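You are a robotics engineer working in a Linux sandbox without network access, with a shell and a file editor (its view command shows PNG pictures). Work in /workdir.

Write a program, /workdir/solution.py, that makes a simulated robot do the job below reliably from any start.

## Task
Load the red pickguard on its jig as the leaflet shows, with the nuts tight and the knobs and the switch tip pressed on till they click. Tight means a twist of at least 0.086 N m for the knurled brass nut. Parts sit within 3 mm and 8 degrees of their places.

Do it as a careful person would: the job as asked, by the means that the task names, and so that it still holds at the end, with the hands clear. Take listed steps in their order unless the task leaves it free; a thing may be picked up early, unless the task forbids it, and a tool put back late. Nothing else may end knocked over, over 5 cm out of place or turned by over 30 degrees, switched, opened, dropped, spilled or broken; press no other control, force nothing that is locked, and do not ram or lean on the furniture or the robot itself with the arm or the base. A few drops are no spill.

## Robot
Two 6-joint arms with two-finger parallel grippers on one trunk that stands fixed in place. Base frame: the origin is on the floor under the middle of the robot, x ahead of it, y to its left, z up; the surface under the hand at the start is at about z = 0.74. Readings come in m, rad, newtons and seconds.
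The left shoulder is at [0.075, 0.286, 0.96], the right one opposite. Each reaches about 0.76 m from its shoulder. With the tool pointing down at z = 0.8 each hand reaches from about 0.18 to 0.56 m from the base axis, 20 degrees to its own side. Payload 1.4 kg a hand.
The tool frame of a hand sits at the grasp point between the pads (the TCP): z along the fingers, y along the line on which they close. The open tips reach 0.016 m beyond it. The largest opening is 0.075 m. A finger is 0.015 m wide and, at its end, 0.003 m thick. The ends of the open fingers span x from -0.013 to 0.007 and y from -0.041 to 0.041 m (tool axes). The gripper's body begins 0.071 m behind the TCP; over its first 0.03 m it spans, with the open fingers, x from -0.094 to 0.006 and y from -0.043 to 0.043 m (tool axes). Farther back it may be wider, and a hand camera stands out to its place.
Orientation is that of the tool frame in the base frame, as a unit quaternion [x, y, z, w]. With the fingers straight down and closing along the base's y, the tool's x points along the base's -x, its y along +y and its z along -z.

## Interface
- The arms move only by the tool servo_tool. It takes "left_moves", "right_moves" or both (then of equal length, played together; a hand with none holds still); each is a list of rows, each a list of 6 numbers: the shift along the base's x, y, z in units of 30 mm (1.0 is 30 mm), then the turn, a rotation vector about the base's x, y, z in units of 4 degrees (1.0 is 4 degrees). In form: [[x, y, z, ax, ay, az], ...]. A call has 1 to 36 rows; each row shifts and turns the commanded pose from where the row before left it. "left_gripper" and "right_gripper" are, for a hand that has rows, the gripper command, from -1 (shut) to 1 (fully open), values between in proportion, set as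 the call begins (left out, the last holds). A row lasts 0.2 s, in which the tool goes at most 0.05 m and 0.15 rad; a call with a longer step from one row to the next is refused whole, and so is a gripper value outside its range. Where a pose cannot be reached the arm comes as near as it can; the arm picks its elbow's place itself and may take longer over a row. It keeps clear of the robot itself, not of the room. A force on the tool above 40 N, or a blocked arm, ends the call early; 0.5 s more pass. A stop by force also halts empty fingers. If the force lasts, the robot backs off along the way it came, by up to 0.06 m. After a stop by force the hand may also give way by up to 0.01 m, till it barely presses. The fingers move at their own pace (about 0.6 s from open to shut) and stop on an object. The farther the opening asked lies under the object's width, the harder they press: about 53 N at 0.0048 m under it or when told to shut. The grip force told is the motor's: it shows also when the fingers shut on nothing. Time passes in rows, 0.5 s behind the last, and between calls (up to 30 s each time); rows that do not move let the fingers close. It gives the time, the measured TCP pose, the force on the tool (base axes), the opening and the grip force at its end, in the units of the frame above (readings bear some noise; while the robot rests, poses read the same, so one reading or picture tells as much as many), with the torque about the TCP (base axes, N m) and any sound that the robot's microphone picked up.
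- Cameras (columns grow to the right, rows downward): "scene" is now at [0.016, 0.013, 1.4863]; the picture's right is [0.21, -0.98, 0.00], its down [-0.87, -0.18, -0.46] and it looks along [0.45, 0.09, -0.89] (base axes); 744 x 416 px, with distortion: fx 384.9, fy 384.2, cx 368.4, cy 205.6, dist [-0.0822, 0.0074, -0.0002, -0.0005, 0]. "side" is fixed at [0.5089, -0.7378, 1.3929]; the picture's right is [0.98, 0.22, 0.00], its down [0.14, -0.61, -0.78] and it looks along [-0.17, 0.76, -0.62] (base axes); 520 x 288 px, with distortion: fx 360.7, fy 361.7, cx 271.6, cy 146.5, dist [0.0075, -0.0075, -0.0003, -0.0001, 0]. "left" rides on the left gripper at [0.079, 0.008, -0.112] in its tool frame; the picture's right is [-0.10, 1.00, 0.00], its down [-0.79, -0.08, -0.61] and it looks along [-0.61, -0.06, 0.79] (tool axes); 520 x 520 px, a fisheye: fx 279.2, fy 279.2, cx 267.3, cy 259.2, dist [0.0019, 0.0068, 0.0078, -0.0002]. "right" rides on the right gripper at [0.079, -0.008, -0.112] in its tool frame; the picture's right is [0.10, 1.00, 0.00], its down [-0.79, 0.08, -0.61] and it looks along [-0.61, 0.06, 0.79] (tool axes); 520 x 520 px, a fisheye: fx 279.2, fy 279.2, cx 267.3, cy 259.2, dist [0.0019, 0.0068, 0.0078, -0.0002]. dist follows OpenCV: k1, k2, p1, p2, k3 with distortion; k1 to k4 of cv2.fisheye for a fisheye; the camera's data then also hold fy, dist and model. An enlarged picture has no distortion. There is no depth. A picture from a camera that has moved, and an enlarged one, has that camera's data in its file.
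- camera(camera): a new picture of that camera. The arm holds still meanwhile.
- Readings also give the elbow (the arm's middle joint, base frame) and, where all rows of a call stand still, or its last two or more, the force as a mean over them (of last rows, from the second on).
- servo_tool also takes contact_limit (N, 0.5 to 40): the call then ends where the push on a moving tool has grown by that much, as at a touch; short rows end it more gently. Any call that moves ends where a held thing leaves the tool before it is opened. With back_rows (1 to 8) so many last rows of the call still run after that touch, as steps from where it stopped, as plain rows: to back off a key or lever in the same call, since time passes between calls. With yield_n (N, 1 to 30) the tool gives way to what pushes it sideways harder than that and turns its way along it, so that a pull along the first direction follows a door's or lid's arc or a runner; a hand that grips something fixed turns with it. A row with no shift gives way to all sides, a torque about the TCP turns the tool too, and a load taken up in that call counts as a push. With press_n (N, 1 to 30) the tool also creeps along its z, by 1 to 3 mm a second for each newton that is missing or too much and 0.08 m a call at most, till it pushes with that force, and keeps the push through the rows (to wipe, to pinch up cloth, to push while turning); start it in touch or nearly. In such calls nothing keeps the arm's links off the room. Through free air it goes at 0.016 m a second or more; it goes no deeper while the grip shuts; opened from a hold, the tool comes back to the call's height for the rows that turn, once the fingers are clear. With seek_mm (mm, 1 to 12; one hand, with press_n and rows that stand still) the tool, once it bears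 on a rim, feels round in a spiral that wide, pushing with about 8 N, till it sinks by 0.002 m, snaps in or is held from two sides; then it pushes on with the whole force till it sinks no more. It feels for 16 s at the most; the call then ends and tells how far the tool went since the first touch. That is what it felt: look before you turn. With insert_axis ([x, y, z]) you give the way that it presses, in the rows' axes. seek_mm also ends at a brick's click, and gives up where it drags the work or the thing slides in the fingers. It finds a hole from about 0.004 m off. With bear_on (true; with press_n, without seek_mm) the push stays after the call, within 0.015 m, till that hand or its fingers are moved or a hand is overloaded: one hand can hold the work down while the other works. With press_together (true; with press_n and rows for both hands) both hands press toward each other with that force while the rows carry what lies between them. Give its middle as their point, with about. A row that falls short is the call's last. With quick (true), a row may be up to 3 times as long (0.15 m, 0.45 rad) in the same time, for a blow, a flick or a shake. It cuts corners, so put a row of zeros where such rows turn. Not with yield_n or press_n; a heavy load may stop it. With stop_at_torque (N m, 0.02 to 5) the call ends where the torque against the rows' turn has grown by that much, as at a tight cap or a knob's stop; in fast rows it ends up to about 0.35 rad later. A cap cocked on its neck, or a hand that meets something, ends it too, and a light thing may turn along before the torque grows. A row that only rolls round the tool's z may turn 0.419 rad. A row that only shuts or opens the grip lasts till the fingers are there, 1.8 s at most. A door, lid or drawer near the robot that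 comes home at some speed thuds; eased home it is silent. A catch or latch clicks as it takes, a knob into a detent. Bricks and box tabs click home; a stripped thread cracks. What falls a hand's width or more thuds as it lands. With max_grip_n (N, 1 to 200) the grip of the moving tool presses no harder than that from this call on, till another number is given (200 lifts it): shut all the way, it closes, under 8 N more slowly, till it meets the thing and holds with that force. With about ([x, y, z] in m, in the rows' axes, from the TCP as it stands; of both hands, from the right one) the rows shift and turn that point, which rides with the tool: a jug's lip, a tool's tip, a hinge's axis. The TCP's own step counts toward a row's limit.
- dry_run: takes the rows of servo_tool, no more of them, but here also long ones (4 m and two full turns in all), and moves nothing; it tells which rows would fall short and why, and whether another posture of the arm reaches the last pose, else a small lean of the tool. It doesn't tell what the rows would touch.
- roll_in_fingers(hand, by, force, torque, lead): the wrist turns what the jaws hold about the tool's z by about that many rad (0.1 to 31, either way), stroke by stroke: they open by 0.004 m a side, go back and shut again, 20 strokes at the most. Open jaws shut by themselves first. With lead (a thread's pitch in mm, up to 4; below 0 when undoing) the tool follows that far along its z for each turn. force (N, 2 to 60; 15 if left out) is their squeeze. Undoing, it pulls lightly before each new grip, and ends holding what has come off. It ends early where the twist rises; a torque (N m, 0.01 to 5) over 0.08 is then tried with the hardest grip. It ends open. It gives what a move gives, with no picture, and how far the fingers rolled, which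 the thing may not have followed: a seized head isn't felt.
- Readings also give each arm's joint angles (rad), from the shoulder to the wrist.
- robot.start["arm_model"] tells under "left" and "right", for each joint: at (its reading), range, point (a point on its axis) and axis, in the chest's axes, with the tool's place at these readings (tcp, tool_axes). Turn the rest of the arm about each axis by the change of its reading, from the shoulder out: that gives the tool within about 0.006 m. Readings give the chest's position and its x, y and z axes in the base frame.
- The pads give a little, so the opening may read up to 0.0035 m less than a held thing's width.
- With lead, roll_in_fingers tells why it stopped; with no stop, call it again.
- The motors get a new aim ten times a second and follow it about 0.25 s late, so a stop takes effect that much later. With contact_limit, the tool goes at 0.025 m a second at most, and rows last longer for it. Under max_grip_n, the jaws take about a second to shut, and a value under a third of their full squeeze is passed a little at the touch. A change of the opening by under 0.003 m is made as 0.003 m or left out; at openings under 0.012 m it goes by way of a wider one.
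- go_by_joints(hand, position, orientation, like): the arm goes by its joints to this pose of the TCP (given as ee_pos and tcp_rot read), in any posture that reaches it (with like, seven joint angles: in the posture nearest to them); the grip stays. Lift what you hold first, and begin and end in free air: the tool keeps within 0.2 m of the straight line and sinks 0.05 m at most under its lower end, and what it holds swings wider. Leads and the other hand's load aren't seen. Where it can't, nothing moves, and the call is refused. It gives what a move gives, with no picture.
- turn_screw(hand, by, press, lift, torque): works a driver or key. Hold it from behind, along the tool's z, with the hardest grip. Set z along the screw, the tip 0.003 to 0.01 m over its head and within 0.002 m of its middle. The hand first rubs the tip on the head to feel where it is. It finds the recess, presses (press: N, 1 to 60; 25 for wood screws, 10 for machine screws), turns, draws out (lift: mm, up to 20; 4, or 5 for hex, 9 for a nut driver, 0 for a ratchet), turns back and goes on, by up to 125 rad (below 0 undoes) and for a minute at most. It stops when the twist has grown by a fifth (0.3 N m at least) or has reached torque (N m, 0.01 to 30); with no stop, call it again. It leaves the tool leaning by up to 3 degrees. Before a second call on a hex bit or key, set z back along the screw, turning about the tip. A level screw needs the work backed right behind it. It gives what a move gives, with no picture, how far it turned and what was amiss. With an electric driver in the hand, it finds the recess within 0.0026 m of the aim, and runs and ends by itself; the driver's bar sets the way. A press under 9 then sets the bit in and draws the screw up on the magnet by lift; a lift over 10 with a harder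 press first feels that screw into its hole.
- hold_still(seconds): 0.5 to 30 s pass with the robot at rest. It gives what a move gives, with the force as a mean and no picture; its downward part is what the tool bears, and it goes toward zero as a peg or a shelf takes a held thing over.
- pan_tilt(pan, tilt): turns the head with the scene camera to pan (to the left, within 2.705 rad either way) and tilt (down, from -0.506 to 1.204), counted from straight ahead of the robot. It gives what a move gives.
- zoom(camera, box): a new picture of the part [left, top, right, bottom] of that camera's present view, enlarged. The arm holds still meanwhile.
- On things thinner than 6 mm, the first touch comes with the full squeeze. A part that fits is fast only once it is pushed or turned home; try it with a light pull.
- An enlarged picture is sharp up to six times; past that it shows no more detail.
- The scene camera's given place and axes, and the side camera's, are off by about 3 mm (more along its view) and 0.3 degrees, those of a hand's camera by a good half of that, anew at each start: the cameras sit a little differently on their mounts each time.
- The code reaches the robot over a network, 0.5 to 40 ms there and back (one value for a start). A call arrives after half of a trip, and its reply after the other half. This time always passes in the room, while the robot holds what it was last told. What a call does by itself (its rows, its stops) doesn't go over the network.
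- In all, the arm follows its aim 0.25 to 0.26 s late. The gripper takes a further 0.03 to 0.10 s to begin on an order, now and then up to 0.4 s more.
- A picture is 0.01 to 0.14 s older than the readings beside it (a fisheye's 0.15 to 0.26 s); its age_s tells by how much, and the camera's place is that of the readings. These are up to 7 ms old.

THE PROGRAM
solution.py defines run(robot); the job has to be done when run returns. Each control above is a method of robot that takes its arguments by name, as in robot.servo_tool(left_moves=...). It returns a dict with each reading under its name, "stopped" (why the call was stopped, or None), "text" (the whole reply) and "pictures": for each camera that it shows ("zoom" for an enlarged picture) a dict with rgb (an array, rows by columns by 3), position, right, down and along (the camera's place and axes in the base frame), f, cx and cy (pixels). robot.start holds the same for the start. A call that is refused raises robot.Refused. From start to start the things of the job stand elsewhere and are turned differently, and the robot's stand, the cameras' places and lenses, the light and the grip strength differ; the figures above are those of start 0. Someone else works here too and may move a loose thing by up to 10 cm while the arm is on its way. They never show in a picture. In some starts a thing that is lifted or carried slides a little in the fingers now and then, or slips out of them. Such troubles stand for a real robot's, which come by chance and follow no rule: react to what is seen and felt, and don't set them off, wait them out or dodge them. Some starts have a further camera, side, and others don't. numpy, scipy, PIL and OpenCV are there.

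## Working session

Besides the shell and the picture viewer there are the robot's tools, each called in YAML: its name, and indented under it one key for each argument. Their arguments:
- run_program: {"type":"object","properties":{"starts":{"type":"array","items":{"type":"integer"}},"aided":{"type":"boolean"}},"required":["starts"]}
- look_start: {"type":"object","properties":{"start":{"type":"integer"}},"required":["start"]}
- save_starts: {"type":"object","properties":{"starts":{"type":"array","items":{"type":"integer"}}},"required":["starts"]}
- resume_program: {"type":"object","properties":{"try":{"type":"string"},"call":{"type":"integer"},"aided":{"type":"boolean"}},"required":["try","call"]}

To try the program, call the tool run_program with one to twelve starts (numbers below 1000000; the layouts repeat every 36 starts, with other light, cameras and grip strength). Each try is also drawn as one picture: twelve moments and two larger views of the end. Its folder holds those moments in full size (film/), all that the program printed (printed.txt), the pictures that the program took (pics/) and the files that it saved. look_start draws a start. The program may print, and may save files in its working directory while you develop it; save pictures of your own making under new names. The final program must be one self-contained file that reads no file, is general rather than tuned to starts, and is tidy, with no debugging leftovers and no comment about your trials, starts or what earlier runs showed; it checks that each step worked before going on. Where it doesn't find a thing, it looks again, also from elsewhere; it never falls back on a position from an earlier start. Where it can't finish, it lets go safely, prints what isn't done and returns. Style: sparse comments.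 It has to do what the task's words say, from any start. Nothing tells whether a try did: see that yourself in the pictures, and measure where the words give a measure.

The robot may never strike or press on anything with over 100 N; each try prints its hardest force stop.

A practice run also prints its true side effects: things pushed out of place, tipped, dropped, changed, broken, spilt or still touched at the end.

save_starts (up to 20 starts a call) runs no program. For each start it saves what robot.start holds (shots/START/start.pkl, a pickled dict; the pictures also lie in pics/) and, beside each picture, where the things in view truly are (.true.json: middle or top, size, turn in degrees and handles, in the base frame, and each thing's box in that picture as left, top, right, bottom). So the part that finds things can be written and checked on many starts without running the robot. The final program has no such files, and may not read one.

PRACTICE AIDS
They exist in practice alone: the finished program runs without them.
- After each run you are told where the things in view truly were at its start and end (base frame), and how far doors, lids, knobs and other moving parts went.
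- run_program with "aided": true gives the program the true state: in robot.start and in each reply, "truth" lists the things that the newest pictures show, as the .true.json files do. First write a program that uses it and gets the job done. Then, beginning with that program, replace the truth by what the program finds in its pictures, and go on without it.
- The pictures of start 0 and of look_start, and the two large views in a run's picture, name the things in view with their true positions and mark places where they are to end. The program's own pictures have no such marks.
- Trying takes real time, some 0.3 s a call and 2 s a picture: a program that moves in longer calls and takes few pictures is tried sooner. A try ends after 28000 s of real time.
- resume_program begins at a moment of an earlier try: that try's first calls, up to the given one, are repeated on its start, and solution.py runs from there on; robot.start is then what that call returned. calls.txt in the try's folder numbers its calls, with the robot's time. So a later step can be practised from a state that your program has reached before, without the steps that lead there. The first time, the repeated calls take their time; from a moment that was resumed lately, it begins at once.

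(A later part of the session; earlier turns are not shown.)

```bash
cd /workdir/dev; wc -l p*.py; cat p9_job.py
```

```text
   143 p0_kin.py
    68 p1_cam.py
   141 p2_shape.py
   118 p3_fit.py
   190 p4_things.py
    71 p5_find.py
   129 p5_g_detect.py
   278 p6_arm.py
   293 p7_plan.py
   349 p8_job.py
   480 p9_job.py
    11 p9z_run.py
  2271 total


class Job(Bench):
    """The handling of the parts."""

    def free_spots(self, kind, relief, turns, count=16):
        pts = np.mgrid[self.low[0] + 0.035:self.high[0] - 0.15:0.01, self.low[1] + 0.075:self.high[1] - 0.07:0.01].reshape(2, -1).T
        cells = map_cells(pts)
        room = cv2.distanceTransform((relief.heights < TABLE + 0.002).astype(np.uint8), cv2.DIST_L2, 5)[cells[:, 0], cells[:, 1]] * CELL
        room = np.minimum(room, 0.06) * (pts[:, 0] > SLAB_HIGH[0] + 0.05) - np.linalg.norm(kind.shape.corners[:, :2], axis=1).max()
        spots = []
        while room.max() > 0.005 and len(spots) < count:
            spots.append(pts[room.argmax()])
            room[np.linalg.norm(pts - spots[-1], axis=1) < 0.07] = 0
        return np.array([flat_pose(x, y, TABLE, a) for x, y in spots for a in turns]).reshape(-1, 4, 4)

    def plan(self, thing, step, seat, *without):
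        """The next carry that brings a part nearer to its seat; one that lies is first stood up."""
        kind, relief = thing.kind, self.relief(thing, self.beneath(seat), *without)
        span = 2 * PI if kind.upright else kind.period or 0.1
        spots = self.free_spots(kind, relief, np.arange(0, span, max(span, PI) / 12))
        if kind.upright:
            tilts, lowered = np.radians([0, 8, 15, 24]), 0.0015
            leaning = [pose((0, 0, -(kind.upright.shape.corners @ R[2]).min() - lowered), R)
                       for R in (rot(tilt * unit(rotvec(kind.rest[:3, :3]))) for tilt in tilts)]
            places = self.free_spots(kind.upright, relief, np.arange(0, 2 * PI, PI / 9), 9)
            goals = (places[:, None] @ leaning).reshape(-1, 4, 4) @ inv(kind.rest)
        else:
            lowered = -max(0.0, 1 - step.seat - min(grip.tips for grip in kind.grips)) * MM
            goals = np.array([seat @ pose((0, 0, -lowered), rot_z(a)) for a in np.arange(0, 2 * PI - 0.01, kind.period or PI / 12)])

        def last(arm, grasps):
            if kind is NUT:
                return 0.4 * np.maximum(1.2 - np.nan_to_num(arm.rough_joints(goals[:, None] @ grasps.poses)[..., 5]), 0)
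            return np.tile(4 * tilts ** 2, len(places))[:, None] if kind.upright else np.zeros((1, 1))

        for awkward in (False, True):
            if leg := plan_legs(self.arms, self.grasps(kind, awkward), thing.pose, goals, spots, relief, last):
                return leg._replace(goal=above(leg.goal, lowered * leg.final))

    def grasps(self, kind, awkward):
        """After a failure the costs are stirred, so that another grasp gets its turn."""
        grasps = grasps_of(kind, awkward)
        stir = np.random.default_rng(self.failures).uniform(0, 0.25 * self.failures, len(grasps.costs))
        return grasps._replace(costs=grasps.costs + stir - stir.min())

    def plan_direct(self, thing, goals, *without):
        return plan_legs(self.arms, self.grasps(thing.kind, True), thing.pose, goals, [], self.relief(thing, *without))

    def grasp(self, leg, thing):
        """Tells whether the fingers took hold of the part; not if it lies otherwise than was planned for."""
        arm, planned = leg.arm, thing.pose
        arm.drift = np.eye(4)
        self.travel(arm, above(thing.pose @ leg.grasp, HOVER), gape(leg.width))
        self.see_loose(arm, thing)
        if (np.abs(difference(planned, thing.pose)) > [0.008] * 3 + [0.2] * 3).any():
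            return False
        T = thing.pose @ leg.grasp
        clear = apply(thing.pose, thing.shape.corners)[:, 2].max() - hand_in(T[None], 0)[0, :, 2].min() + 0.004
        for attempt, within in enumerate((0.002, 0.0025, 0.004)):
            arm.move(above(T, clear))
            arm.settle(above(T, clear), within=0.0015)
            if attempt or leg.width > 0.025:
                self.see_loose(arm, thing, 0.005)
                T = thing.pose @ leg.grasp
                arm.settle(above(T, clear), within=0.0007)
            arm.move(T, 0.005)
            arm.settle(T)
            if norm((arm.tool() - T)[:3, 3]) < within:
                break
        else:
            raise Failed("the fingers don't get round the %s" % thing.name)
        arm.shut()
        if not min(leg.width - 0.004, 0.008 if leg.cost >= 2 else 1) < arm.width < leg.width + 0.003:
            raise Failed("the fingers did not close on the %s" % thing.name)
        hold = inv(arm.tool()) @ thing.pose
        self.load, self.hold = thing, shifted(hold, [0, inv(leg.grasp)[1, 3] - hold[1, 3], 0])
        return True

    def pick(self, leg, thing):
        arm = leg.arm
        if self.grasp(leg, thing):
            arm.move(above(arm.tool(), HOVER), still=2)
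            view = arm.picture(apply(arm.tool() @ self.hold, thing.shape.centre), thing.shape.radius + 0.008)
            self.see_held(view, True)
            if thing.kind is POT:
                self.hold = inv(view.tool) @ by_its_board(view, thing, [], 0.4)
        return self.load is thing

    def let_go(self, arm):
        if self.load:
            self.load.pose = arm.tool() @ self.hold
        wide = min(arm.width + 0.011, FULL_OPENING)
        arm.relax()
        arm.grip(wide)
        self.load = None
        if arm.width < wide - 0.003:
            arm.grip(arm.width - 0.001)
            arm.move(above(arm.tool(), 0.005))
            arm.grip(wide)
        arm.move(above(arm.tool(), HOVER), 0.008, still=2)

    def set_down(self, arm, goal):
        thing = self.load
        self.travel(arm, above(goal, HOVER) @ inv(self.hold))
        arm.move(above(goal, 0.003) @ inv(self.hold), 0.008)
        arm.follow(arm.line(above(goal, -0.002) @ inv(self.hold), 0.003))
        self.let_go(arm)
        thing.pose = flat_pose(*thing.pose[:2, 3], goal[2, 3] if thing.kind is GUARD else TABLE, yaw_of(thing.pose))

    def put_aside(self, arm):
        """Takes the held part up and puts it on a free spot; the pickguard goes back on its stand."""
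        arm.move(above(arm.tool(), HOVER), 0.006)
        if self.load.kind is GUARD:
            return self.set_down(arm, self.fixtures["stand"].pose)
        relief = self.relief()
        spots = self.free_spots(self.load.kind, relief, np.arange(0, 2 * PI, PI / 12))
        costs = ease(arm, spots @ inv(self.hold), gape(arm.width), relief) if len(spots) else [np.inf]
        if not np.isfinite(min(costs)):
            raise Failed("there is no room to put the %s down" % self.load.name)
        self.set_down(arm, spots[np.argmin(costs)])

    def stand_up(self, arm, goal):
        thing, kind, self.hold = self.load, self.load.kind, self.hold @ self.load.kind.rest
        thing.become(kind.upright, thing.pose @ kind.rest)
        self.set_down(arm, goal @ kind.rest)
        self.inspect(thing)

    def carry_over(self, leg):
        thing = self.load
        self.set_down(leg.arm, leg.goal)
        if leg.cost >= 1:
            self.inspect(thing, 0.025)

    def slide(self, thing):
        """Draws a part over the bench with the shut fingers behind it; where they catch it only slightly, they bear down."""
        arm, T, depth, shift = plan_slide(self.arms, thing, self.relief(thing), self.low[0])
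        planned, force, arm.drift = thing.centre(), 3.0 * (depth < 0.006), np.eye(4)
        self.travel(arm, above(T, HOVER), 0.0)
        self.see_loose(arm, thing)
        T = shifted(T, thing.centre() - planned)
        arm.move(above(T, 0.003), 0.008)
        arm.bear([arm.joints(T)] * 3, np.linspace(0, force, 3), FINGERTIP)
        for stage in np.linspace(0, 1.1, 3 * int(norm(shift) / 0.015) + 4)[1:].reshape(-1, 3):
            if arm.lost or (apply(arm.tool(), FINGERTIP) - apply(T, FINGERTIP))[2] < -0.007:
                break
            arm.bear([arm.joints(shifted(T, s * shift)) for s in stage], force, FINGERTIP)
        thing.pose = shifted(thing.pose, 0.8 * (arm.tool() - T)[:3, 3] * [1, 1, 0])
        arm.move(above(arm.tool(), HOVER), 0.008)
        self.inspect(thing, 0.03)

    def make_way(self, thing, step, seat):
        """Moves another part that is in the way of this one, or else slides this one to where it can be grasped."""
        def gap(other):
            return min(norm(other.centre() - point) for point in (thing.centre(), seat[:3, 3]))

        for other in sorted((other for other in self.loose if other is not thing and other.kind is not GUARD), key=gap)[:4]:
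            if self.plan(thing, step, seat, other):
                spots = self.free_spots(other.kind, self.relief(), np.arange(0, 2 * PI, PI / 6), 8)
                if len(spots) and (leg := self.plan_direct(other, spots)):
                    return self.pick(leg, other) and self.carry_over(leg)
        if thing.kind is GUARD:
            raise Failed("the pickguard is out of reach")
        self.slide(thing)

    def descend(self, arm, level, force):
        """Straight down till the part's base is at this level, with a push."""
        T = arm.tool()
        depth = (T @ self.hold)[2, 3] - level
        path = [arm.joints(above(T, -d)) for d in np.linspace(0, depth, int(abs(depth) / 0.003) + 3)[1:]]
        if not arm.bear(path, np.linspace(0, force, len(path)), self.hold[:3, 3], 2):
            raise Failed("the %s arm was stopped" % arm.side)

    def beneath(self, seat):
        """The part that one with this seat goes onto."""
        near = [thing for thing in self.mounted[1:] if thing.kind is not GUARD and norm(thing.pose[:2, 3] - seat[:2, 3]) < 0.005]
        return near[0] if near else None

    def gauge(self, arm, goal, radius):
        """Rests the held part on the rim of its place; that it then lies at this height tells how far it is from the camera."""
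        thing, drift = self.load, arm.drift
        aside = unit(arm.tool()[:3, 1] * [1, 1, 0]) * RIMS[thing.name]
        rim = shifted(goal, -aside if aside @ goal[:3, 0] > 0 else aside)
        arm.move(above(rim, 0.004) @ inv(self.hold))
        arm.settle(above(rim, 0.004), self.hold, 0.0015, 0.0)
        if arm.touch(rim, self.hold):
            view = self.sight(arm, goal[:3, 3], radius)
            ray, error = (thing.pose - view.T)[:3, 3], np.clip((goal - thing.pose)[2, 3], -0.004, 0.004)
            self.hold = inv(view.tool) @ shifted(thing.pose, error * ray / ray[2])
        arm.drift = drift
        self.lift_to(arm, goal[2, 3] + 0.004)

    def lift_to(self, arm, level):
        arm.move(above(arm.tool(), max(level - (arm.tool() @ self.hold)[2, 3], 0.002)), 0.006)

    def insert(self, arm, step):
        """Brings the held part into its pocket or onto the part beneath."""
        thing, depth, target = self.load, (step.entry - step.seat) * MM, self.beneath(self.load.seat)
        relative = inv(target.seat) @ thing.seat if target else None
        reach, radius = thing.shape.radius if thing.kind.period else 0.0, thing.shape.radius + 0.035
        goal, sunk = above(thing.seat, depth), 0.0
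        self.travel(arm, above(goal, 0.02) @ inv(self.hold))
        arm.move(above(goal, 0.009) @ inv(self.hold), still=2)
        self.sight(arm, goal[:3, 3], radius, target, True)
        for attempt, offset in enumerate(np.repeat([0, 0.6, -0.6, 1.3, -1.3], 2) * MM):
            gauging = thing.name in RIMS and attempt % 2 == 0
            if attempt:
                self.lift_to(arm, goal[2, 3] + 0.004)
            if gauging:
                self.gauge(arm, goal, radius)
            if attempt or gauging or thing.pose[2, 2] < np.cos(0.04):
                arm.move(above(goal, 0.005) @ inv(self.hold))
            arm.settle(goal, self.hold, 0.0008, reach, 0.003)
            view = self.sight(arm, goal[:3, 3], radius, target)
            thing.seat = target.pose @ relative if target else thing.seat
            goal = above(thing.seat, depth)
            # A part that rested on the rim but seemed lower is that much nearer to the camera than it looks.
            ray = (goal - view.T)[:3, 3]
            aim = shifted(goal, unit(ray * [1, 1, 0]) * offset - attempt % 2 * np.clip(sunk, -0.002, 0.002) * ray / ray[2])
            arm.settle(aim, self.hold, 0.0004, reach, 0.002, 8)
            if arm.feel(aim, self.hold, reach, 0.002) or thing.kind is TIP:
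                self.sink(arm)
            drift = arm.drift
            self.sight(arm, goal[:3, 3], radius)
            if thing.kind is not NUT:
                arm.drift = drift
            sunk, centred = goal[2, 3] - thing.pose[2, 3], thing.kind is NUT or norm((goal - thing.pose)[:2, 3]) < 0.003
            if (min(0.6 * depth, depth - 0.0035) if centred else depth - 0.003) < sunk < depth + 0.004 or self.clicked():
                return
        raise Failed("the %s does not go into its place" % thing.name)

    def sink(self, arm):
        """Takes a part that has found its way on down. The tip needs a push; a pot is turned to and fro till its lugs go in."""
        kind, level, point = self.load.kind, self.load.seat[2, 3], self.hold[:3, 3]
        if kind is TIP:
            return self.push(arm, (4, 8, 12))
        self.descend(arm, *((level + 0.002, 0.0) if kind is NUT else (level - 0.001, 1.5)))
        T = above(arm.tool(), -0.002)
        for angle in (0.04, 0.08, -0.04, -0.08, -0.12, -0.16, 0.12, 0.16):
            if kind is POT and (arm.tool() @ self.hold)[2, 3] > level + 0.003:
                arm.bear(arm.line(turned(T, angle, apply(T, point))), 2.0, point, 1)

    def clicked(self):
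        return any(word in arm.heard for arm in self.arms for word in ("snap", "click"))

    def push(self, arm, forces):
        for force in forces:
            if not self.clicked():
                self.descend(arm, (arm.tool() @ self.hold)[2, 3] - 0.002, force)

    def press(self, arm):
        """Pushes the held part on, harder and harder, till it clicks."""
        self.push(arm, (5, 9, 13, 17, 21, 25 + 2 * self.failures))
        self.let_go(arm)
        if not self.clicked():
            raise Failed("the %s does not click" % self.started.name)

    def start_nut(self, arm):
        """Sets the held nut on its thread and gives it its first turn."""
        nut, seat = self.load, self.load.seat
        arm.feel(above(seat, -0.002), self.hold, 0.0, 0.002, 6)
        P, angles = arm.tool() @ self.hold, -0.07 * np.arange(1, 50)
        T = flat_pose(*seat[:2, 3], P[2, 3], yaw_of(P)) @ inv(self.hold)
        tools = np.array([turned(T, a, seat[:3, 3]) for a in angles])
        free = np.isfinite(ease(arm, tools, 0.029, self.relief(self.beneath(seat)), 0.006)) & (joint_margin(arm.rough_joints(tools)) > 0.07)
        arm.swing(T, np.r_[seat[:2, 3], P[2, 3]], angles[max(0, np.r_[free, False].argmin() - 1)], 4.0)
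        self.let_go(arm)
        nut.pose = seat

    def tighten(self, nut):
        """Turns a nut that is on its thread stroke by stroke, the last ones in short parts, till the twist rises.

        Tells whether it did. A nut that lies on the pickguard and still turns freely is upside down."""
        axis = np.r_[nut.seat[:2, 3], JIG_TOP + GUARD_TOP + 0.002]
        arm, first, angle = longest_stroke(self.arms, axis, 0.029, self.relief(nut, self.beneath(nut.seat)), self.active, self.failures)
        self.travel(arm, above(first, HOVER), 0.027)
        arm.move(above(first, 0.003))
        parts, earlier, misses = int(np.ceil(angle / 0.42)), [], 0
        for stroke in range(int(60 / angle) + 4):
            arm.resync()
            if stroke < 2 or stroke % 2 or misses:
                arm.settle(first, reach=0.0)
                view = self.sight(arm, axis, 0.04)
                fits = [fit_thing(view, nut, self.things(), [0.0004, 0.0004, 0.0015] + [0.01] * 3, (9, 5, 3), above(nut.seat, h))
                        for h in (0, -0.003, -0.0057)]
                nut.pose = max(fits, key=lambda fit: fit.support).pose
            arm.settle(first, within=0.0007, reach=0.0)
            arm.relax()
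            arm.grip(0)
            misses = 0 if 0.011 < arm.width < 0.017 else misses + 1
            if misses > 2:
                raise Failed("the fingers did not close on the nut")
            if misses:
                arm.grip(0.027)
                arm.move(above(first, 0.01))
                arm.settle(above(first, 0.01), reach=0.0)
                arm.move(above(first, 0.002))
                continue
            T, twists = above(first, (arm.tool() - first)[2, 3]), np.full(parts, 0.1)
            if (stroke + 1) * angle < 22 and nut.pose[2, 3] > JIG_TOP + GUARD_TOP + 0.002:
                arm.swing(T, axis, -angle, 4.0)
            else:
                usual = np.median(earlier, 0) if len(earlier) > 1 else twists.copy()
                for i in range(parts):
                    if not arm.swing(turned(T, -i * angle / parts, axis), axis, -angle / parts, 4.0):
                        break
                    twists[i] = arm.twist
                    if arm.twist > usual[i] + TIGHT and arm.steady_twist() > usual[i] + TIGHT:
                        self.let_go(arm)
                        return True
                earlier.append(twists)
            arm.relax()
            arm.grip(0.027)
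            back = wrap(yaw_of(first) - yaw_of(arm.tool()) - angle / 2) + angle / 2
            arm.swing(above(turned(first, -back, axis), 0.002), axis, back)
        arm.move(above(arm.tool(), HOVER), 0.008, still=2)
        self.started = None
        if nut.pose[2, 3] < JIG_TOP + GUARD_TOP + 0.002:
            nut.become(NUT_UPSIDE_DOWN, pose(nut.pose[:3, 3], rot_z(PI)))
        return False

    def lay_guard(self, arm):
        seat = self.load.seat
        point, inner = apply(seat, [-0.04, 0.02, 0.02]), pose((-0.03, -0.02, 0))
        self.travel(arm, above(seat, 0.045) @ inv(self.hold))
        if self.sight(arm, point, 0.2, wide=True).held.support < 0.42:
            raise Failed("it can't be made out how the pickguard lies in the fingers")
        for height, within in ((0.034, 0.001), (0.027, 0.0006), (0.017, 0.0006), (0.012, 0.0004)):
            arm.move(above(seat, height) @ inv(self.hold), 0.004, still=2)
            self.sight(arm, point, 0.2)
            arm.settle(above(seat, height) @ inner, self.hold @ inner, within, 0.1)
            self.sight(arm, point, 0.2)
        arm.move(above(seat, -0.002) @ inv(self.hold), 0.002, still=2)
        self.sight(arm, point, 0.2)

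    def check_seated(self):
        """Looks at the part that was just let go, and counts it as done if it sits in its place."""
        thing = self.started
        seat = thing.pose = thing.seat if thing.kind is not NUT else pose(np.r_[thing.seat[:2, 3], JIG_TOP + GUARD_TOP])
        view = self.sight(self.active, seat[:3, 3], thing.shape.radius + 0.035)
        fit = fit_thing(view, thing, self.things(), [0.001, 0.001, 0.002] + [0.03] * 3, (14, 9, 5, 3, 2.5))
        miss = difference(seat, fit.pose)
        if fit.support < 0.3 or norm(miss[:3]) > 0.0025 or norm(miss[3:5]) > 0.08:
            thing.pose = fit.pose
            raise Failed("the %s does not sit in its place" % thing.name)
        thing.pose = above(seat, miss[2] * (not thing.kind.period or thing.kind is GUARD))
        self.refit(view, thing)
        self.loose.remove(thing)
        self.mounted.append(thing)
        self.started = None

    def mount(self, arm, step, seat):
        thing, self.load.seat = self.load, seat
        for each in self.arms:
            each.heard = ""
        if step.kind is GUARD:
            self.lay_guard(arm)
        else:
            self.insert(arm, step)
        self.started = thing
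        if step.kind is NUT:
            self.start_nut(arm)
            if not self.tighten(thing):
                return
        elif step.kind in (KNOB, TIP):
            self.press(arm)
        else:
            self.let_go(arm)
        self.check_seated()

    def resume(self, step):
        """Looks how a part stands that was left at its seat, and finishes it; else it is to be picked up again."""
        thing, seat = self.started, self.started.seat
        arm = self.go_over(seat[:3, 3], 0.5 - 0.2 * ((self.failures - 1) % 3))
        if arm is None:
            raise Failed("the %s can't be looked at" % thing.name)
        view, tilt = self.sight(arm, seat[:3, 3], thing.shape.radius + 0.035), min(0.25, 0.006 / thing.shape.radius)
        starts = [above(seat, h * MM) for h in np.arange(-6 * (step.kind is NUT), step.entry - step.seat + 2, 3)]
        starts += [T @ pose(R=rot(turn)) for T in starts[1::max(1, len(starts) // 3)] for turn in raised(ring(tilt, 8), 0)]
        fit = max((fit_thing(view, thing, self.things(), [0.002, 0.002, 0.002, 0.1, 0.1, 0.05], WIDE, T) for T in starts),
                  key=lambda fit: fit.support - 0.2 * norm(fit.pose[2, :2]))
        if fit.support < 0.37:
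            self.forget(thing)
        thing.pose, miss = fit.pose, difference(seat, fit.pose)
        on_post = norm(miss[:2]) < 0.002 and miss[2] < 0.006
        if on_post and step.kind is NUT:
            if not self.tighten(thing):
                return
        elif on_post and step.kind in (KNOB, TIP):
            thing.pose = above(seat, miss[2])
            leg = self.plan_direct(thing, thing.pose[None], self.beneath(seat))
            if not (leg and self.grasp(leg, thing)):
                raise Failed("the %s can't be pressed on" % thing.name)
            self.press(leg.arm)
        elif norm(miss[:3]) > 0.0025 or norm(miss[3:5]) > 0.08:
            self.started = None
            return
        self.check_seated()

    def do(self, step):
        seat = self.jig.pose @ flat_pose(step.spot[0] * MM, step.spot[1] * MM, step.seat * MM, np.radians(step.spot[2]))
        done, handled = len(self.mounted), self.started
        if self.started:
            self.resume(step)
        for _ in range(14):
            if len(self.mounted) > done:
                return
            parts = sorted((thing for thing in self.loose if thing.name == step.kind.name),
                           key=lambda thing: (thing is not handled, thing.pose[0, 3]))
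            if not parts:
                raise Failed("the %s is not to be found" % step.kind.name)
            plans = ((thing, self.plan(thing, step, seat)) for thing in parts)
            thing, leg = next((pair for pair in plans if pair[1]), (parts[0], None))
            if thing is not handled and thing.kind is not GUARD and (self.failures or thing.unsure):
                self.inspect(thing)
            elif leg is None:
                self.make_way(thing, step, seat)
            elif self.pick(leg, thing):
                if not leg.final:
                    self.carry_over(leg)
                elif thing.kind.upright:
                    self.stand_up(leg.arm, leg.goal)
                else:
                    self.mount(leg.arm, step, leg.goal)
            handled = thing
        if len(self.mounted) == done:
            raise Failed("the %s can't be brought to the jig" % step.kind.name)

    def free_hand(self):
        """Puts down what the hand still holds, and takes the hand up."""
        arm, thing = self.active, self.load
        if arm is None:
            return
        slipped = arm.width < 0.004 or "left the tool" in str(arm.stop)
        arm.resync()
        if thing and slipped:
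            self.load, thing.pose = None, arm.tool() @ self.hold
            if thing.seat is not None and norm((thing.pose - thing.seat)[:2, 3]) < 0.01:
                self.started = thing
            elif thing is not self.started:
                self.loose.remove(thing)
        if self.load and thing is not self.started:
            self.put_aside(arm)
        elif self.load or slipped or arm.opening < 0.001 or self.relief().room(arm.tool()[None], arm.width)[0] < 0.015:
            self.let_go(arm)

    def withdraw(self):
        for way_out in (self.free_hand, lambda: self.load and self.let_go(self.active), self.park):
            try:
                way_out()
            except (Failed, self.robot.Refused) as failure:
                print("Trouble:", failure)

    def prepare(self):
        for arm in self.arms:
            arm.follow(eased(arm.q, PARKED[arm.side], arm.side))
        self.find_jig()
        self.survey()
        for arm in self.arms:
            self.calibrate(arm)
        self.look_round()

    def work(self):
        self.prepare()
        while len(self.mounted) <= len(STEPS):
            step = STEPS[len(self.mounted) - 1]
            try:
                if self.failures:
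                    self.free_hand()
                    if not self.started:
                        self.survey()
                        self.look_round(step.kind.name)
                self.do(step)
                self.failures = self.arms[0].wary = self.arms[1].wary = 0
            except (Failed, self.robot.Refused) as failure:
                print("Trouble:", failure)
                self.failures += 1
                if self.failures > 6:
                    raise
        self.park()
```

```bash
cd /workdir/dev; cat p8_job.py
```

```text
# From the jig's middle: the bench's corners, and where other people's things and the wall stand, with their heights.
BENCH_LOW, BENCH_HIGH = np.array([-0.225, -0.425]), np.array([0.35, 0.4])
NEIGHBOURS = [((-1, 0.41), (1, 2), 0.02), ((0.04, 0.42), (1, 2), 0.09), ((0.16, 0.44), (1, 2), 0.27),
              ((-1, -2), (1, -0.43), 0.06), ((0.1, -2), (1, -0.422), 0.12), ((0.14, -2), (1, -0.58), 0.27),
              ((0.365, -2), (1, 2), 1.0)]

# Each step: kind, where on the jig, and in mm the height of its base when home and where it first touches.
Step = namedtuple("Step", "kind spot seat entry")
STEPS = ([Step(COIL, spot, -8.0, 0.0) for spot in COIL_SPOTS] + [Step(COVER, spot, -5.0, 10.3) for spot in COIL_SPOTS]
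         + [Step(POT, spot, -8.0, 0.0) for spot in POT_SPOTS] + [Step(SWITCH, SWITCH_SPOT, -24.0, 0.0)]
         + [Step(GUARD, (0, 0, 0), 5.0, 28.0)] + [Step(NUT, spot, 13.0, 28.0) for spot in POT_SPOTS]
         + [Step(KNOB, spot, 13.7, 28.0) for spot in POT_SPOTS] + [Step(TIP, SWITCH_SPOT, 13.5, 23.5)])
GUARD_TOP = 0.0073
TIGHT = 0.16
# How far aside a round part is set to rest on the rim of its place.
RIMS = {POT.name: 0.0045, KNOB.name: 0.0062, TIP.name: 0.0039}
WIDE = (18, 13, 9, 6, 4, 2.5)


def above(T, height):
    return shifted(T, [0, 0, height])


class Bench:
    """What is known of the things on the bench, and the ways of looking at them."""

    def __init__(self, robot):
        self.robot = robot
        self.arms = [Arm(robot, side) for side in SIDES]
        self.active, self.load, self.hold, self.started, self.way_back = None, None, None, None, []
        self.loose, self.mounted, self.fixtures, self.gone, self.failures = [], [], {}, [], 0

    def things(self):
        return self.mounted + self.loose + list(self.fixtures.values())

    def relief(self, *without):
        return Relief(self.ground, [thing for thing in self.things() if thing not in without and thing is not self.load])

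    def missing(self):
        names = [step.kind.name for step in STEPS[len(self.mounted) - 1:]]
        for thing in self.loose:
            names.remove(thing.name)
        return names

    def park(self):
        arm = self.active
        if arm:
            arm.drift = np.eye(4)
            try:
                path = route(arm, PARKED[arm.side], self.relief(), arm.opening)
            except Failed:
                way_back, self.way_back = self.way_back, []
                arm.follow(way_back or [arm.q])
                path = route(arm, PARKED[arm.side], self.relief(), arm.opening)
            if not arm.follow(path):
                raise Failed("the %s arm was stopped on its way" % arm.side)
            self.active = None

    def travel(self, arm, T, opening=None):
        if self.active is not arm:
            self.park()
            self.active = arm
        arm.resync()
        load = apply(self.hold, self.load.shape.corners) if self.load else None
        widest = arm.width if self.load else max(arm.opening, opening or 0)
        path = route(arm, arm.joints(T), self.relief(), widest, load)
        self.way_back = path[::-1] + [arm.q]
        if not arm.follow(path, still=3, **({} if opening is None else arm.grip_options(opening))):
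            raise Failed("the %s arm was stopped on its way" % arm.side)

    def scene_view(self, middle=None, zoom=4.0):
        if middle is None:
            view = self.wide = View(self.robot.camera(camera="scene")["pictures"]["scene"])
        else:
            size = np.array([self.wide.w, self.wide.h])
            middle = np.clip(middle, size / zoom / 2, size - size / zoom / 2)
            frame = np.r_[middle - size / zoom / 2, middle + size / zoom / 2]
            view = View(self.robot.zoom(camera="scene", box=frame.tolist())["pictures"]["zoom"])
        view.T = self.scene_error @ view.T
        return view

    def find_jig(self):
        self.jig, self.scene_error = Thing(JIG, flat_pose(0.45, 0.1, JIG_TOP, 0)), np.eye(4)
        for pan in (0.15, -0.3, 0.6):
            self.robot.pan_tilt(pan=pan, tilt=1.05)
            flat = level_view([self.scene_view()], JIG_TOP, (0.1, -0.5), (0.85, 0.7), 0.0015)
            start = best_shift(flat, [turned(self.jig.pose, a, self.jig.centre()) for a in np.arange(-5, 6) * 0.03],
                               lambda *_: JIG.shape.edges, 0.35, 2)[1]
            views = [self.scene_view(self.wide.project(apply(start, [dx, 0, 0])), 4.4) for dx in (-0.08, 0.08)]
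            fit = fit_pose(views, lambda *_: JIG.shape.edges, start, start, [0.01] * 3 + [0.008, 0.008, 0.03], (16, 12, 8, 5, 3, 2.5))
            if fit.support > 0.4:
                break
        else:
            raise Failed("the jig is not in view")
        self.wood = wood_tone(self.wide, Thing(JIG, fit.pose))
        self.lay_out(flat_pose(*fit.pose[:2, 3], JIG_TOP, yaw_of(fit.pose)))
        self.scene_error = self.jig.pose @ inv(fit.pose)

    def lay_out(self, T):
        self.jig.pose, self.mounted = T, [self.jig]
        self.low, self.high = T[:2, 3] + BENCH_LOW, T[:2, 3] + BENCH_HIGH
        self.ground = np.full(MAP_SIZE, TABLE, np.float32)
        for low, high, height in NEIGHBOURS:
            (x0, y0), (x1, y1) = np.maximum(map_cells(T[:2, 3] + [low, high]), 0)
            self.ground[x0:x1, y0:y1] = TABLE + height

    def bench_views(self):
        """Enlarged pictures from the head that together show the whole bench."""
        wide = self.scene_view()
        grid = np.mgrid[self.low[0]:self.high[0] + 0.04:0.02, self.low[1] - 0.03:self.high[1] + 0.04:0.02].reshape(2, -1).T
        uv = wide.project(raised(grid[grid[:, 0] > SLAB_HIGH[0] + 0.02], TABLE))
        tile, views = np.array([wide.w, wide.h]) / 4 - 14, []
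        for row in np.arange(uv[:, 1].min(), uv[:, 1].max(), tile[1]):
            band = uv[(uv[:, 1] > row - 8) & (uv[:, 1] < row + tile[1] + 8), 0]
            views += [self.scene_view(np.array([column, row]) + tile / 2) for column in np.arange(band.min(), band.max(), tile[0])]
        return views

    def find_large(self, flat, kind, place, turns, reach):
        thing = Thing(kind, self.jig.pose @ pose(place))
        tries = [turned(thing.pose, a, thing.pose[:3, 3]) for a in turns]
        thing.pose = best_shift(flat, tries, lambda view, T: visible_edges(view, thing, T, self.things()), reach, 2)[1]
        fit = fit_thing(flat, thing, self.things(), world_prior(thing.pose, [0.005, 0.005, 0.0005], [0.002, 0.002, 0.05]), (6, 4, 2.5, 2.5))
        thing.pose = fit.pose
        return thing, fit.support

    def survey(self):
        """Finds all that is not on the jig anew, with the head's camera."""
        self.park()
        views, known = self.bench_views(), self.loose
        self.loose = [thing for thing in known if thing.seat is not None and norm((thing.pose - thing.seat)[:2, 3]) < 0.03]
        flat = level_view(views, TABLE, self.low - 0.03, self.high + 0.05, 0.001)
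        for name in ("leaflet", "bar"):
            self.fixtures.pop(name, None)
        if GUARD.name in self.missing():
            guard, support = self.find_large(flat, GUARD, (0, 0.15, -0.0085), np.arange(-20, 21) * 0.03, 0.3)
            if support > 0.4:
                self.loose.append(guard)
                self.fixtures["stand"] = Thing(STAND, guard.pose)
        self.fixtures["leaflet"] = self.find_large(flat, LEAFLET, (0.18, 0, -0.03), np.arange(-8, 9) * 0.02, 0.16)[0]
        bar, support = self.find_large(flat, BAR, (-0.12, -0.24, -0.03), np.arange(0, PI, 0.04), 0.15)
        if support > 0.3:
            self.fixtures["bar"] = bar
        self.search(views, self.low, self.high, self.wood)
        self.loose = [thing for thing in self.loose if thing.kind is GUARD or thing in known or not thing.near(self.gone, 0.005)]
        for thing in known:
            twin = next((other for other in self.loose if other.name == thing.name and thing.near([other], 0.004)), None)
            if twin and thing.kind is NUT_UPSIDE_DOWN:
                twin.become(thing.kind, thing.pose)
            out_of_sight = self.hidden(apply(thing.pose, thing.shape.corners)).mean() > 0.2
            if out_of_sight and thing.name in self.missing() and not thing.near(self.loose, 0.015):
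                self.loose.append(thing)
        for thing in self.loose if known else ():
            thing.unsure = not thing.near([old for old in known if old.kind is thing.kind and not old.unsure], 0.004)

    def hidden(self, pts):
        """Which points the head can't see."""
        eye = self.wide.T[:3, 3]
        return np.any([SLAB.hides(eye, pts)] + [thing.shape.hides(apply(inv(thing.pose), eye), apply(inv(thing.pose), pts))
                                               for thing in [self.jig, *self.fixtures.values()]], 0)

    def search(self, views, low, high, wood):
        for support in [None] + [thing for thing in self.things() if thing.name in TOPS]:
            corners = np.array([low, high]) if support is None else apply(support.pose, support.shape.corners)[:, :2]
            start, end = np.maximum(low, corners.min(0)), np.minimum(high, corners.max(0))
            if self.missing() and (end - start > 0.01).all():
                self.loose += find_parts(views, start, end, self.missing(), self.things(), wood, support)

    def viewpoints(self, arm, points, line):
        """For each point a random tool pose whose camera sees it along line, and which of these poses are safe."""
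        tools = random_tools(len(points), 0.9)
        turns, distances = tools[:, :3, :3], np.linspace(0.2, 0.3, len(points))
        tools[:, :3, 3] = points - np.einsum("nij,nj->ni", turns, CAMERA_PLACE + np.outer(distances, line))
        q = arm.rough_joints(tools)
        keep = np.flatnonzero((joint_margin(q) > 0.12) & (q[:, 2] > 0.9) & (turns[:, 2] @ line < -0.55))
        clear = self.relief().room(tools[keep], FULL_OPENING, 25) > 0.04
        return tools, keep[clear & (body_gap(arm, tools[keep], FULL_OPENING) > 0.03)]

    def go_over(self, point, slant=0.05):
        """Brings a hand's camera over a point, as nearly at this slant as it gets; gives that arm, if there is one."""
        line, options = unit(np.array([-0.26, 0, 0.97])), []
        for arm in self.arms:
            tools, keep = self.viewpoints(arm, np.tile(point, (4000, 1)), line)
            costs = (np.abs(np.arccos(-tools[keep, 2, :3] @ line) - slant)
                     + 0.05 * np.abs(arm.rough_joints(tools[keep])[:, 5]) + 0.15 * (arm is not self.active))
            options += [(cost, arm, T) for cost, T in zip(costs, tools[keep])]
        if options:
            _, arm, T = min(options, key=lambda option: option[0])
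            arm.drift = np.eye(4)
            self.travel(arm, T, FULL_OPENING)
            return arm

    def look_round(self, name=None):
        """Looks for missing parts with the hands' cameras where the head can't see; for a named one, everywhere."""
        relief, patch, places = self.relief(), np.mgrid[-0.05:0.06:0.02, -0.06:0.07:0.02, 0:1].reshape(3, -1).T, []
        for x in np.linspace(self.low[0] + 0.055, self.high[0] - 0.06, 4):
            for y in np.linspace(self.low[1] + 0.07, self.high[1] - 0.07, 6):
                pts = patch + [x, y, TABLE]
                if np.mean(relief.height(pts, 1) < TABLE + 0.05) > 0.3:
                    places.append((np.mean(self.hidden(pts) & (relief.height(pts, 1) < TABLE + 0.002)) < 0.15, y > 0.1, x, y))
        if name and self.gone and self.gone[-1].name == name:
            places.append((False, -1, *self.gone[-1].centre()[:2]))
        for plain, _, x, y in sorted(places):
            for thing in [thing for thing in self.loose if thing.unsure and thing.kind in FALLEN]:
                with suppress(Failed):
                    self.inspect(thing)
            enough = any(thing.name == name for thing in self.loose) if name else plain or not self.missing()
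            if enough:
                return
            point = np.array([x, y, TABLE])
            if arm := self.go_over(point):
                self.search([arm.picture(point, 0.125)], np.maximum(self.low, point[:2] - 0.1),
                            np.minimum(self.high, point[:2] + 0.1), arm.wood)

    def fit_mounted(self, view, point, shift, turn, reach=0.0, reaches=(18, 12, 8, 5, 3, 2.5)):
        """Fits the jig with what is on it to a picture; the pose that it gives is that of point."""
        frame = start = pose(point)
        samples = np.vstack([carried(visible_edges(view, thing, thing.pose, self.things()), inv(frame) @ thing.pose)
                             for thing in self.mounted])
        if reach:
            tries = [above(turned(frame, a, point), h) for a in np.arange(-2, 3) * turn / 2 for h in (-0.7 * reach, 0, 0.7 * reach)]
            start = best_shift(view, tries, lambda *_: samples, 2.2 * reach, 4)[1]
        return fit_pose([view], lambda *_: samples, frame if start is None else start, frame, [shift] * 3 + [turn] * 3, reaches)

    def calibrate(self, arm):
        """Looks at the jig from many sides to learn where this arm's hand truly is."""
        points = self.jig.pose[:3, 3] + np.random.default_rng(2).uniform([-0.1, -0.07, 0], [0.06, 0.07, 0], (3000, 3))
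        tools, keep = self.viewpoints(arm, points, np.array([-0.48, 0, 0.88]))
        q = arm.rough_joints(tools)
        chosen = [keep[np.abs(q[keep, 4:]).sum(1).argmin()]]
        while len(chosen) < 9:
            gaps = np.linalg.norm((q[keep, None] - q[chosen]) * [3, 1.5, 1, 1, 1, 0.7], axis=-1).min(1)
            chosen.append(keep[gaps.argmax()])
        sightings, good, woods, here = [], [], [], q[chosen[0]]
        while chosen:
            i = chosen.pop(int(np.abs(q[chosen] - here).max(1).argmin()))
            here = q[i]
            try:
                self.travel(arm, tools[i], FULL_OPENING)
            except Failed:
                continue
            view, sure = arm.picture(points[i], 0.12), len(good) >= 4
            fit = self.fit_mounted(view, points[i], 0.03, 0.03 if sure else 0.11, 0.006 if sure else 0.018)
            if fit.support > 0.45 and fit.count > 80:
                spread = np.linalg.inv(fit.info + np.eye(6)) + np.diag([0.0003] * 3 + [0.0015] * 3) ** 2
                sightings.append((fit.support, view, inv(view.T) @ fit.pose, pose(points[i]), np.linalg.inv(np.linalg.cholesky(spread))))
                good = [seen[1:] for seen in sightings if seen[0] > 0.8 * max(seen[0] for seen in sightings)]
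                woods.append(wood_tone(view, self.jig))
                arm.calibrate(good)
        arm.find_fingers([seen[1] for seen in sightings])
        if len(good) < 5 or arm.calibrate(good) > 2.5:
            raise Failed("the %s hand's camera can't make out the jig" % arm.side)
        arm.wood = np.median(woods, 0)

    def match(self, view, thing, kind, reach, span):
        """The best fit of a kind near where a thing is known to be, turned by up to span."""
        others, step = [other for other in self.things() if other is not thing], min(0.003 / kind.shape.radius, 0.26)
        trial = Thing(kind, thing.pose if kind is thing.kind else flat_pose(*thing.centre()[:2], self.level(thing), yaw_of(thing.pose)))
        turns = np.arange(-int(span / step), int(span / step) + 1) * step if kind is not POT else [0]
        starts = [best_shift(view, [turned(trial.pose, a, trial.centre()) for a in group],
                             lambda view, T: visible_edges(view, trial, T, others), reach)
                  for group in np.array_split(turns, int(np.ceil(len(turns) / max(3, len(turns) / 8))))]
        starts = [trial.pose] + [T for _, T in sorted(starts, key=lambda pair: -pair[0])[:3] if T is not None]
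        fit = max((fit_thing(view, trial, others, world_prior(T, [0.005, 0.005, 0.0015], [0.008, 0.008, 0.1]), (10, 7, 5, 3, 2.5), T)
                   for T in starts), key=lambda fit: fit.support)
        if kind is POT:
            trial.pose = by_its_board(view, Thing(POT, fit.pose), others, PI)
            return fit_thing(view, trial, others, world_prior(trial.pose, [0.001] * 3, [0.008, 0.008, 0.02]), (4, 3, 2.5))
        return fit

    def level(self, thing):
        return apply(thing.pose, thing.shape.corners)[:, 2].min()

    def see_loose(self, arm, thing, reach=0.014):
        """Looks at a thing under the hand and corrects its pose."""
        view = arm.picture(thing.centre(), thing.shape.radius + reach + 0.006)
        if len(visible_edges(view, thing, thing.pose, self.things())) < 12:
            return
        fit = self.match(view, thing, thing.kind, reach, 0.1 * (thing.kind.period > 0))
        if fit.support < 0.37:
            self.forget(thing)
        thing.pose = fit.pose

    def inspect(self, thing, reach=0.014):
        """Looks at a thing from above, where it shows best whether it stands or lies, and which way round."""
        thing.unsure = False
        if arm := self.go_over(thing.centre()):
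            view = arm.picture(thing.centre(), thing.shape.radius + reach + 0.012)
            kinds = [thing.kind] + [kind for kind in PARTS + FALLEN + OVERTURNED if part_name(kind) == thing.name and kind.shape is not thing.shape]
            fits = [(self.match(view, thing, kind, reach, kind.period / 2), kind) for kind in kinds]
            fair = 0.7 * max(fit.support for fit, _ in fits)
            fit, kind = max(fits, key=lambda pair: (pair[0].support - fair) * pair[0].count)
            if fit.support < 0.37 or colour_misfit(view, Thing(kind, fit.pose), arm.wood) > 16:
                self.forget(thing)
            thing.become(kind, fit.pose)

    def forget(self, thing):
        self.loose.remove(thing)
        self.gone.append(thing)
        self.started = None if thing is self.started else self.started
        raise Failed("the %s is not where it was" % thing.name)

    def see_held(self, view, wide=False):
        """Corrects where the part lies in the fingers."""
        thing, frame = self.load, view.tool @ pose((0, 0, 0.01))
        if view.width < 0.003:
            raise Failed("the %s has slipped out" % thing.name)
        inner = inv(frame) @ view.tool @ self.hold

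        def edges(view, T):
            return carried(visible_edges(view, thing, T @ inner, self.things()), inner)

        fit = fit_pose([view], edges, frame, frame, [0.0007] * 3 + [0.02] * 3, WIDE if wide else (8, 5, 3, 2.5))
        if fit.support < 0.5 or (wide and thing.kind is GUARD):
            turns, drops = ((product((-0.05, 0, 0.05), repeat=3), [0]) if thing.kind is GUARD
                            else (np.outer(np.arange(-3, 4), [0, 0.13, 0]), np.arange(-1, 4) * 0.003))
            starts = [above(frame @ pose(R=rot(turn)), -drop) for turn in turns for drop in drops]
            fits = [fit_pose([view], edges, T, T, world_prior(T, [0.001, 0.001, 0.002], [0.03] * 3), WIDE) for T in starts]
            caution = (0.15 + 6 / max(fit.count, 1)) * np.array([20, 20, 20, 1, 1, 1])
            fit = max(fit._replace(support=fit.support + 0.04), *fits, key=lambda fit: fit.support - norm(caution * difference(frame, fit.pose)))
        thing.pose = fit.pose @ inner
        self.hold = inv(view.tool) @ thing.pose
        return fit

    def refit(self, view, thing):
        """Corrects the place and heading of a part that stands on the jig, within the play that it has there."""
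        sigma = world_prior(thing.pose, [0.0005, 0.0005, 0.00005], [0.0005, 0.0005, 0.02])
        fit = fit_thing(view, thing, self.things(), sigma, (6, 4, 3, 2.5))
        if fit.support > 0.4 and fit.count > 50 and norm(fit.pose[:2, 3] - thing.seat[:2, 3]) < 0.0015:
            thing.pose = fit.pose

    def sight(self, arm, point, radius, target=None, wide=False):
        """One picture that ties the hand to the jig, and the held part to the hand."""
        view = arm.picture(point, radius)
        if self.load:
            self.load.pose = view.tool @ self.hold
        fit = self.fit_mounted(view, point, 0.002, 0.004)
        if fit.support < 0.55:
            fit = max(fit, self.fit_mounted(view, point, 0.004, 0.004, 0.004), key=lambda fit: fit.support)
        if fit.support < 0.3:
            raise Failed("the jig can't be made out")
        arm.drift = pose(point) @ inv(fit.pose) @ arm.drift
        arm.place_view(view)
        if self.load:
            view.held = self.see_held(view, wide)
        if target:
            self.refit(view, target)
        return view
```

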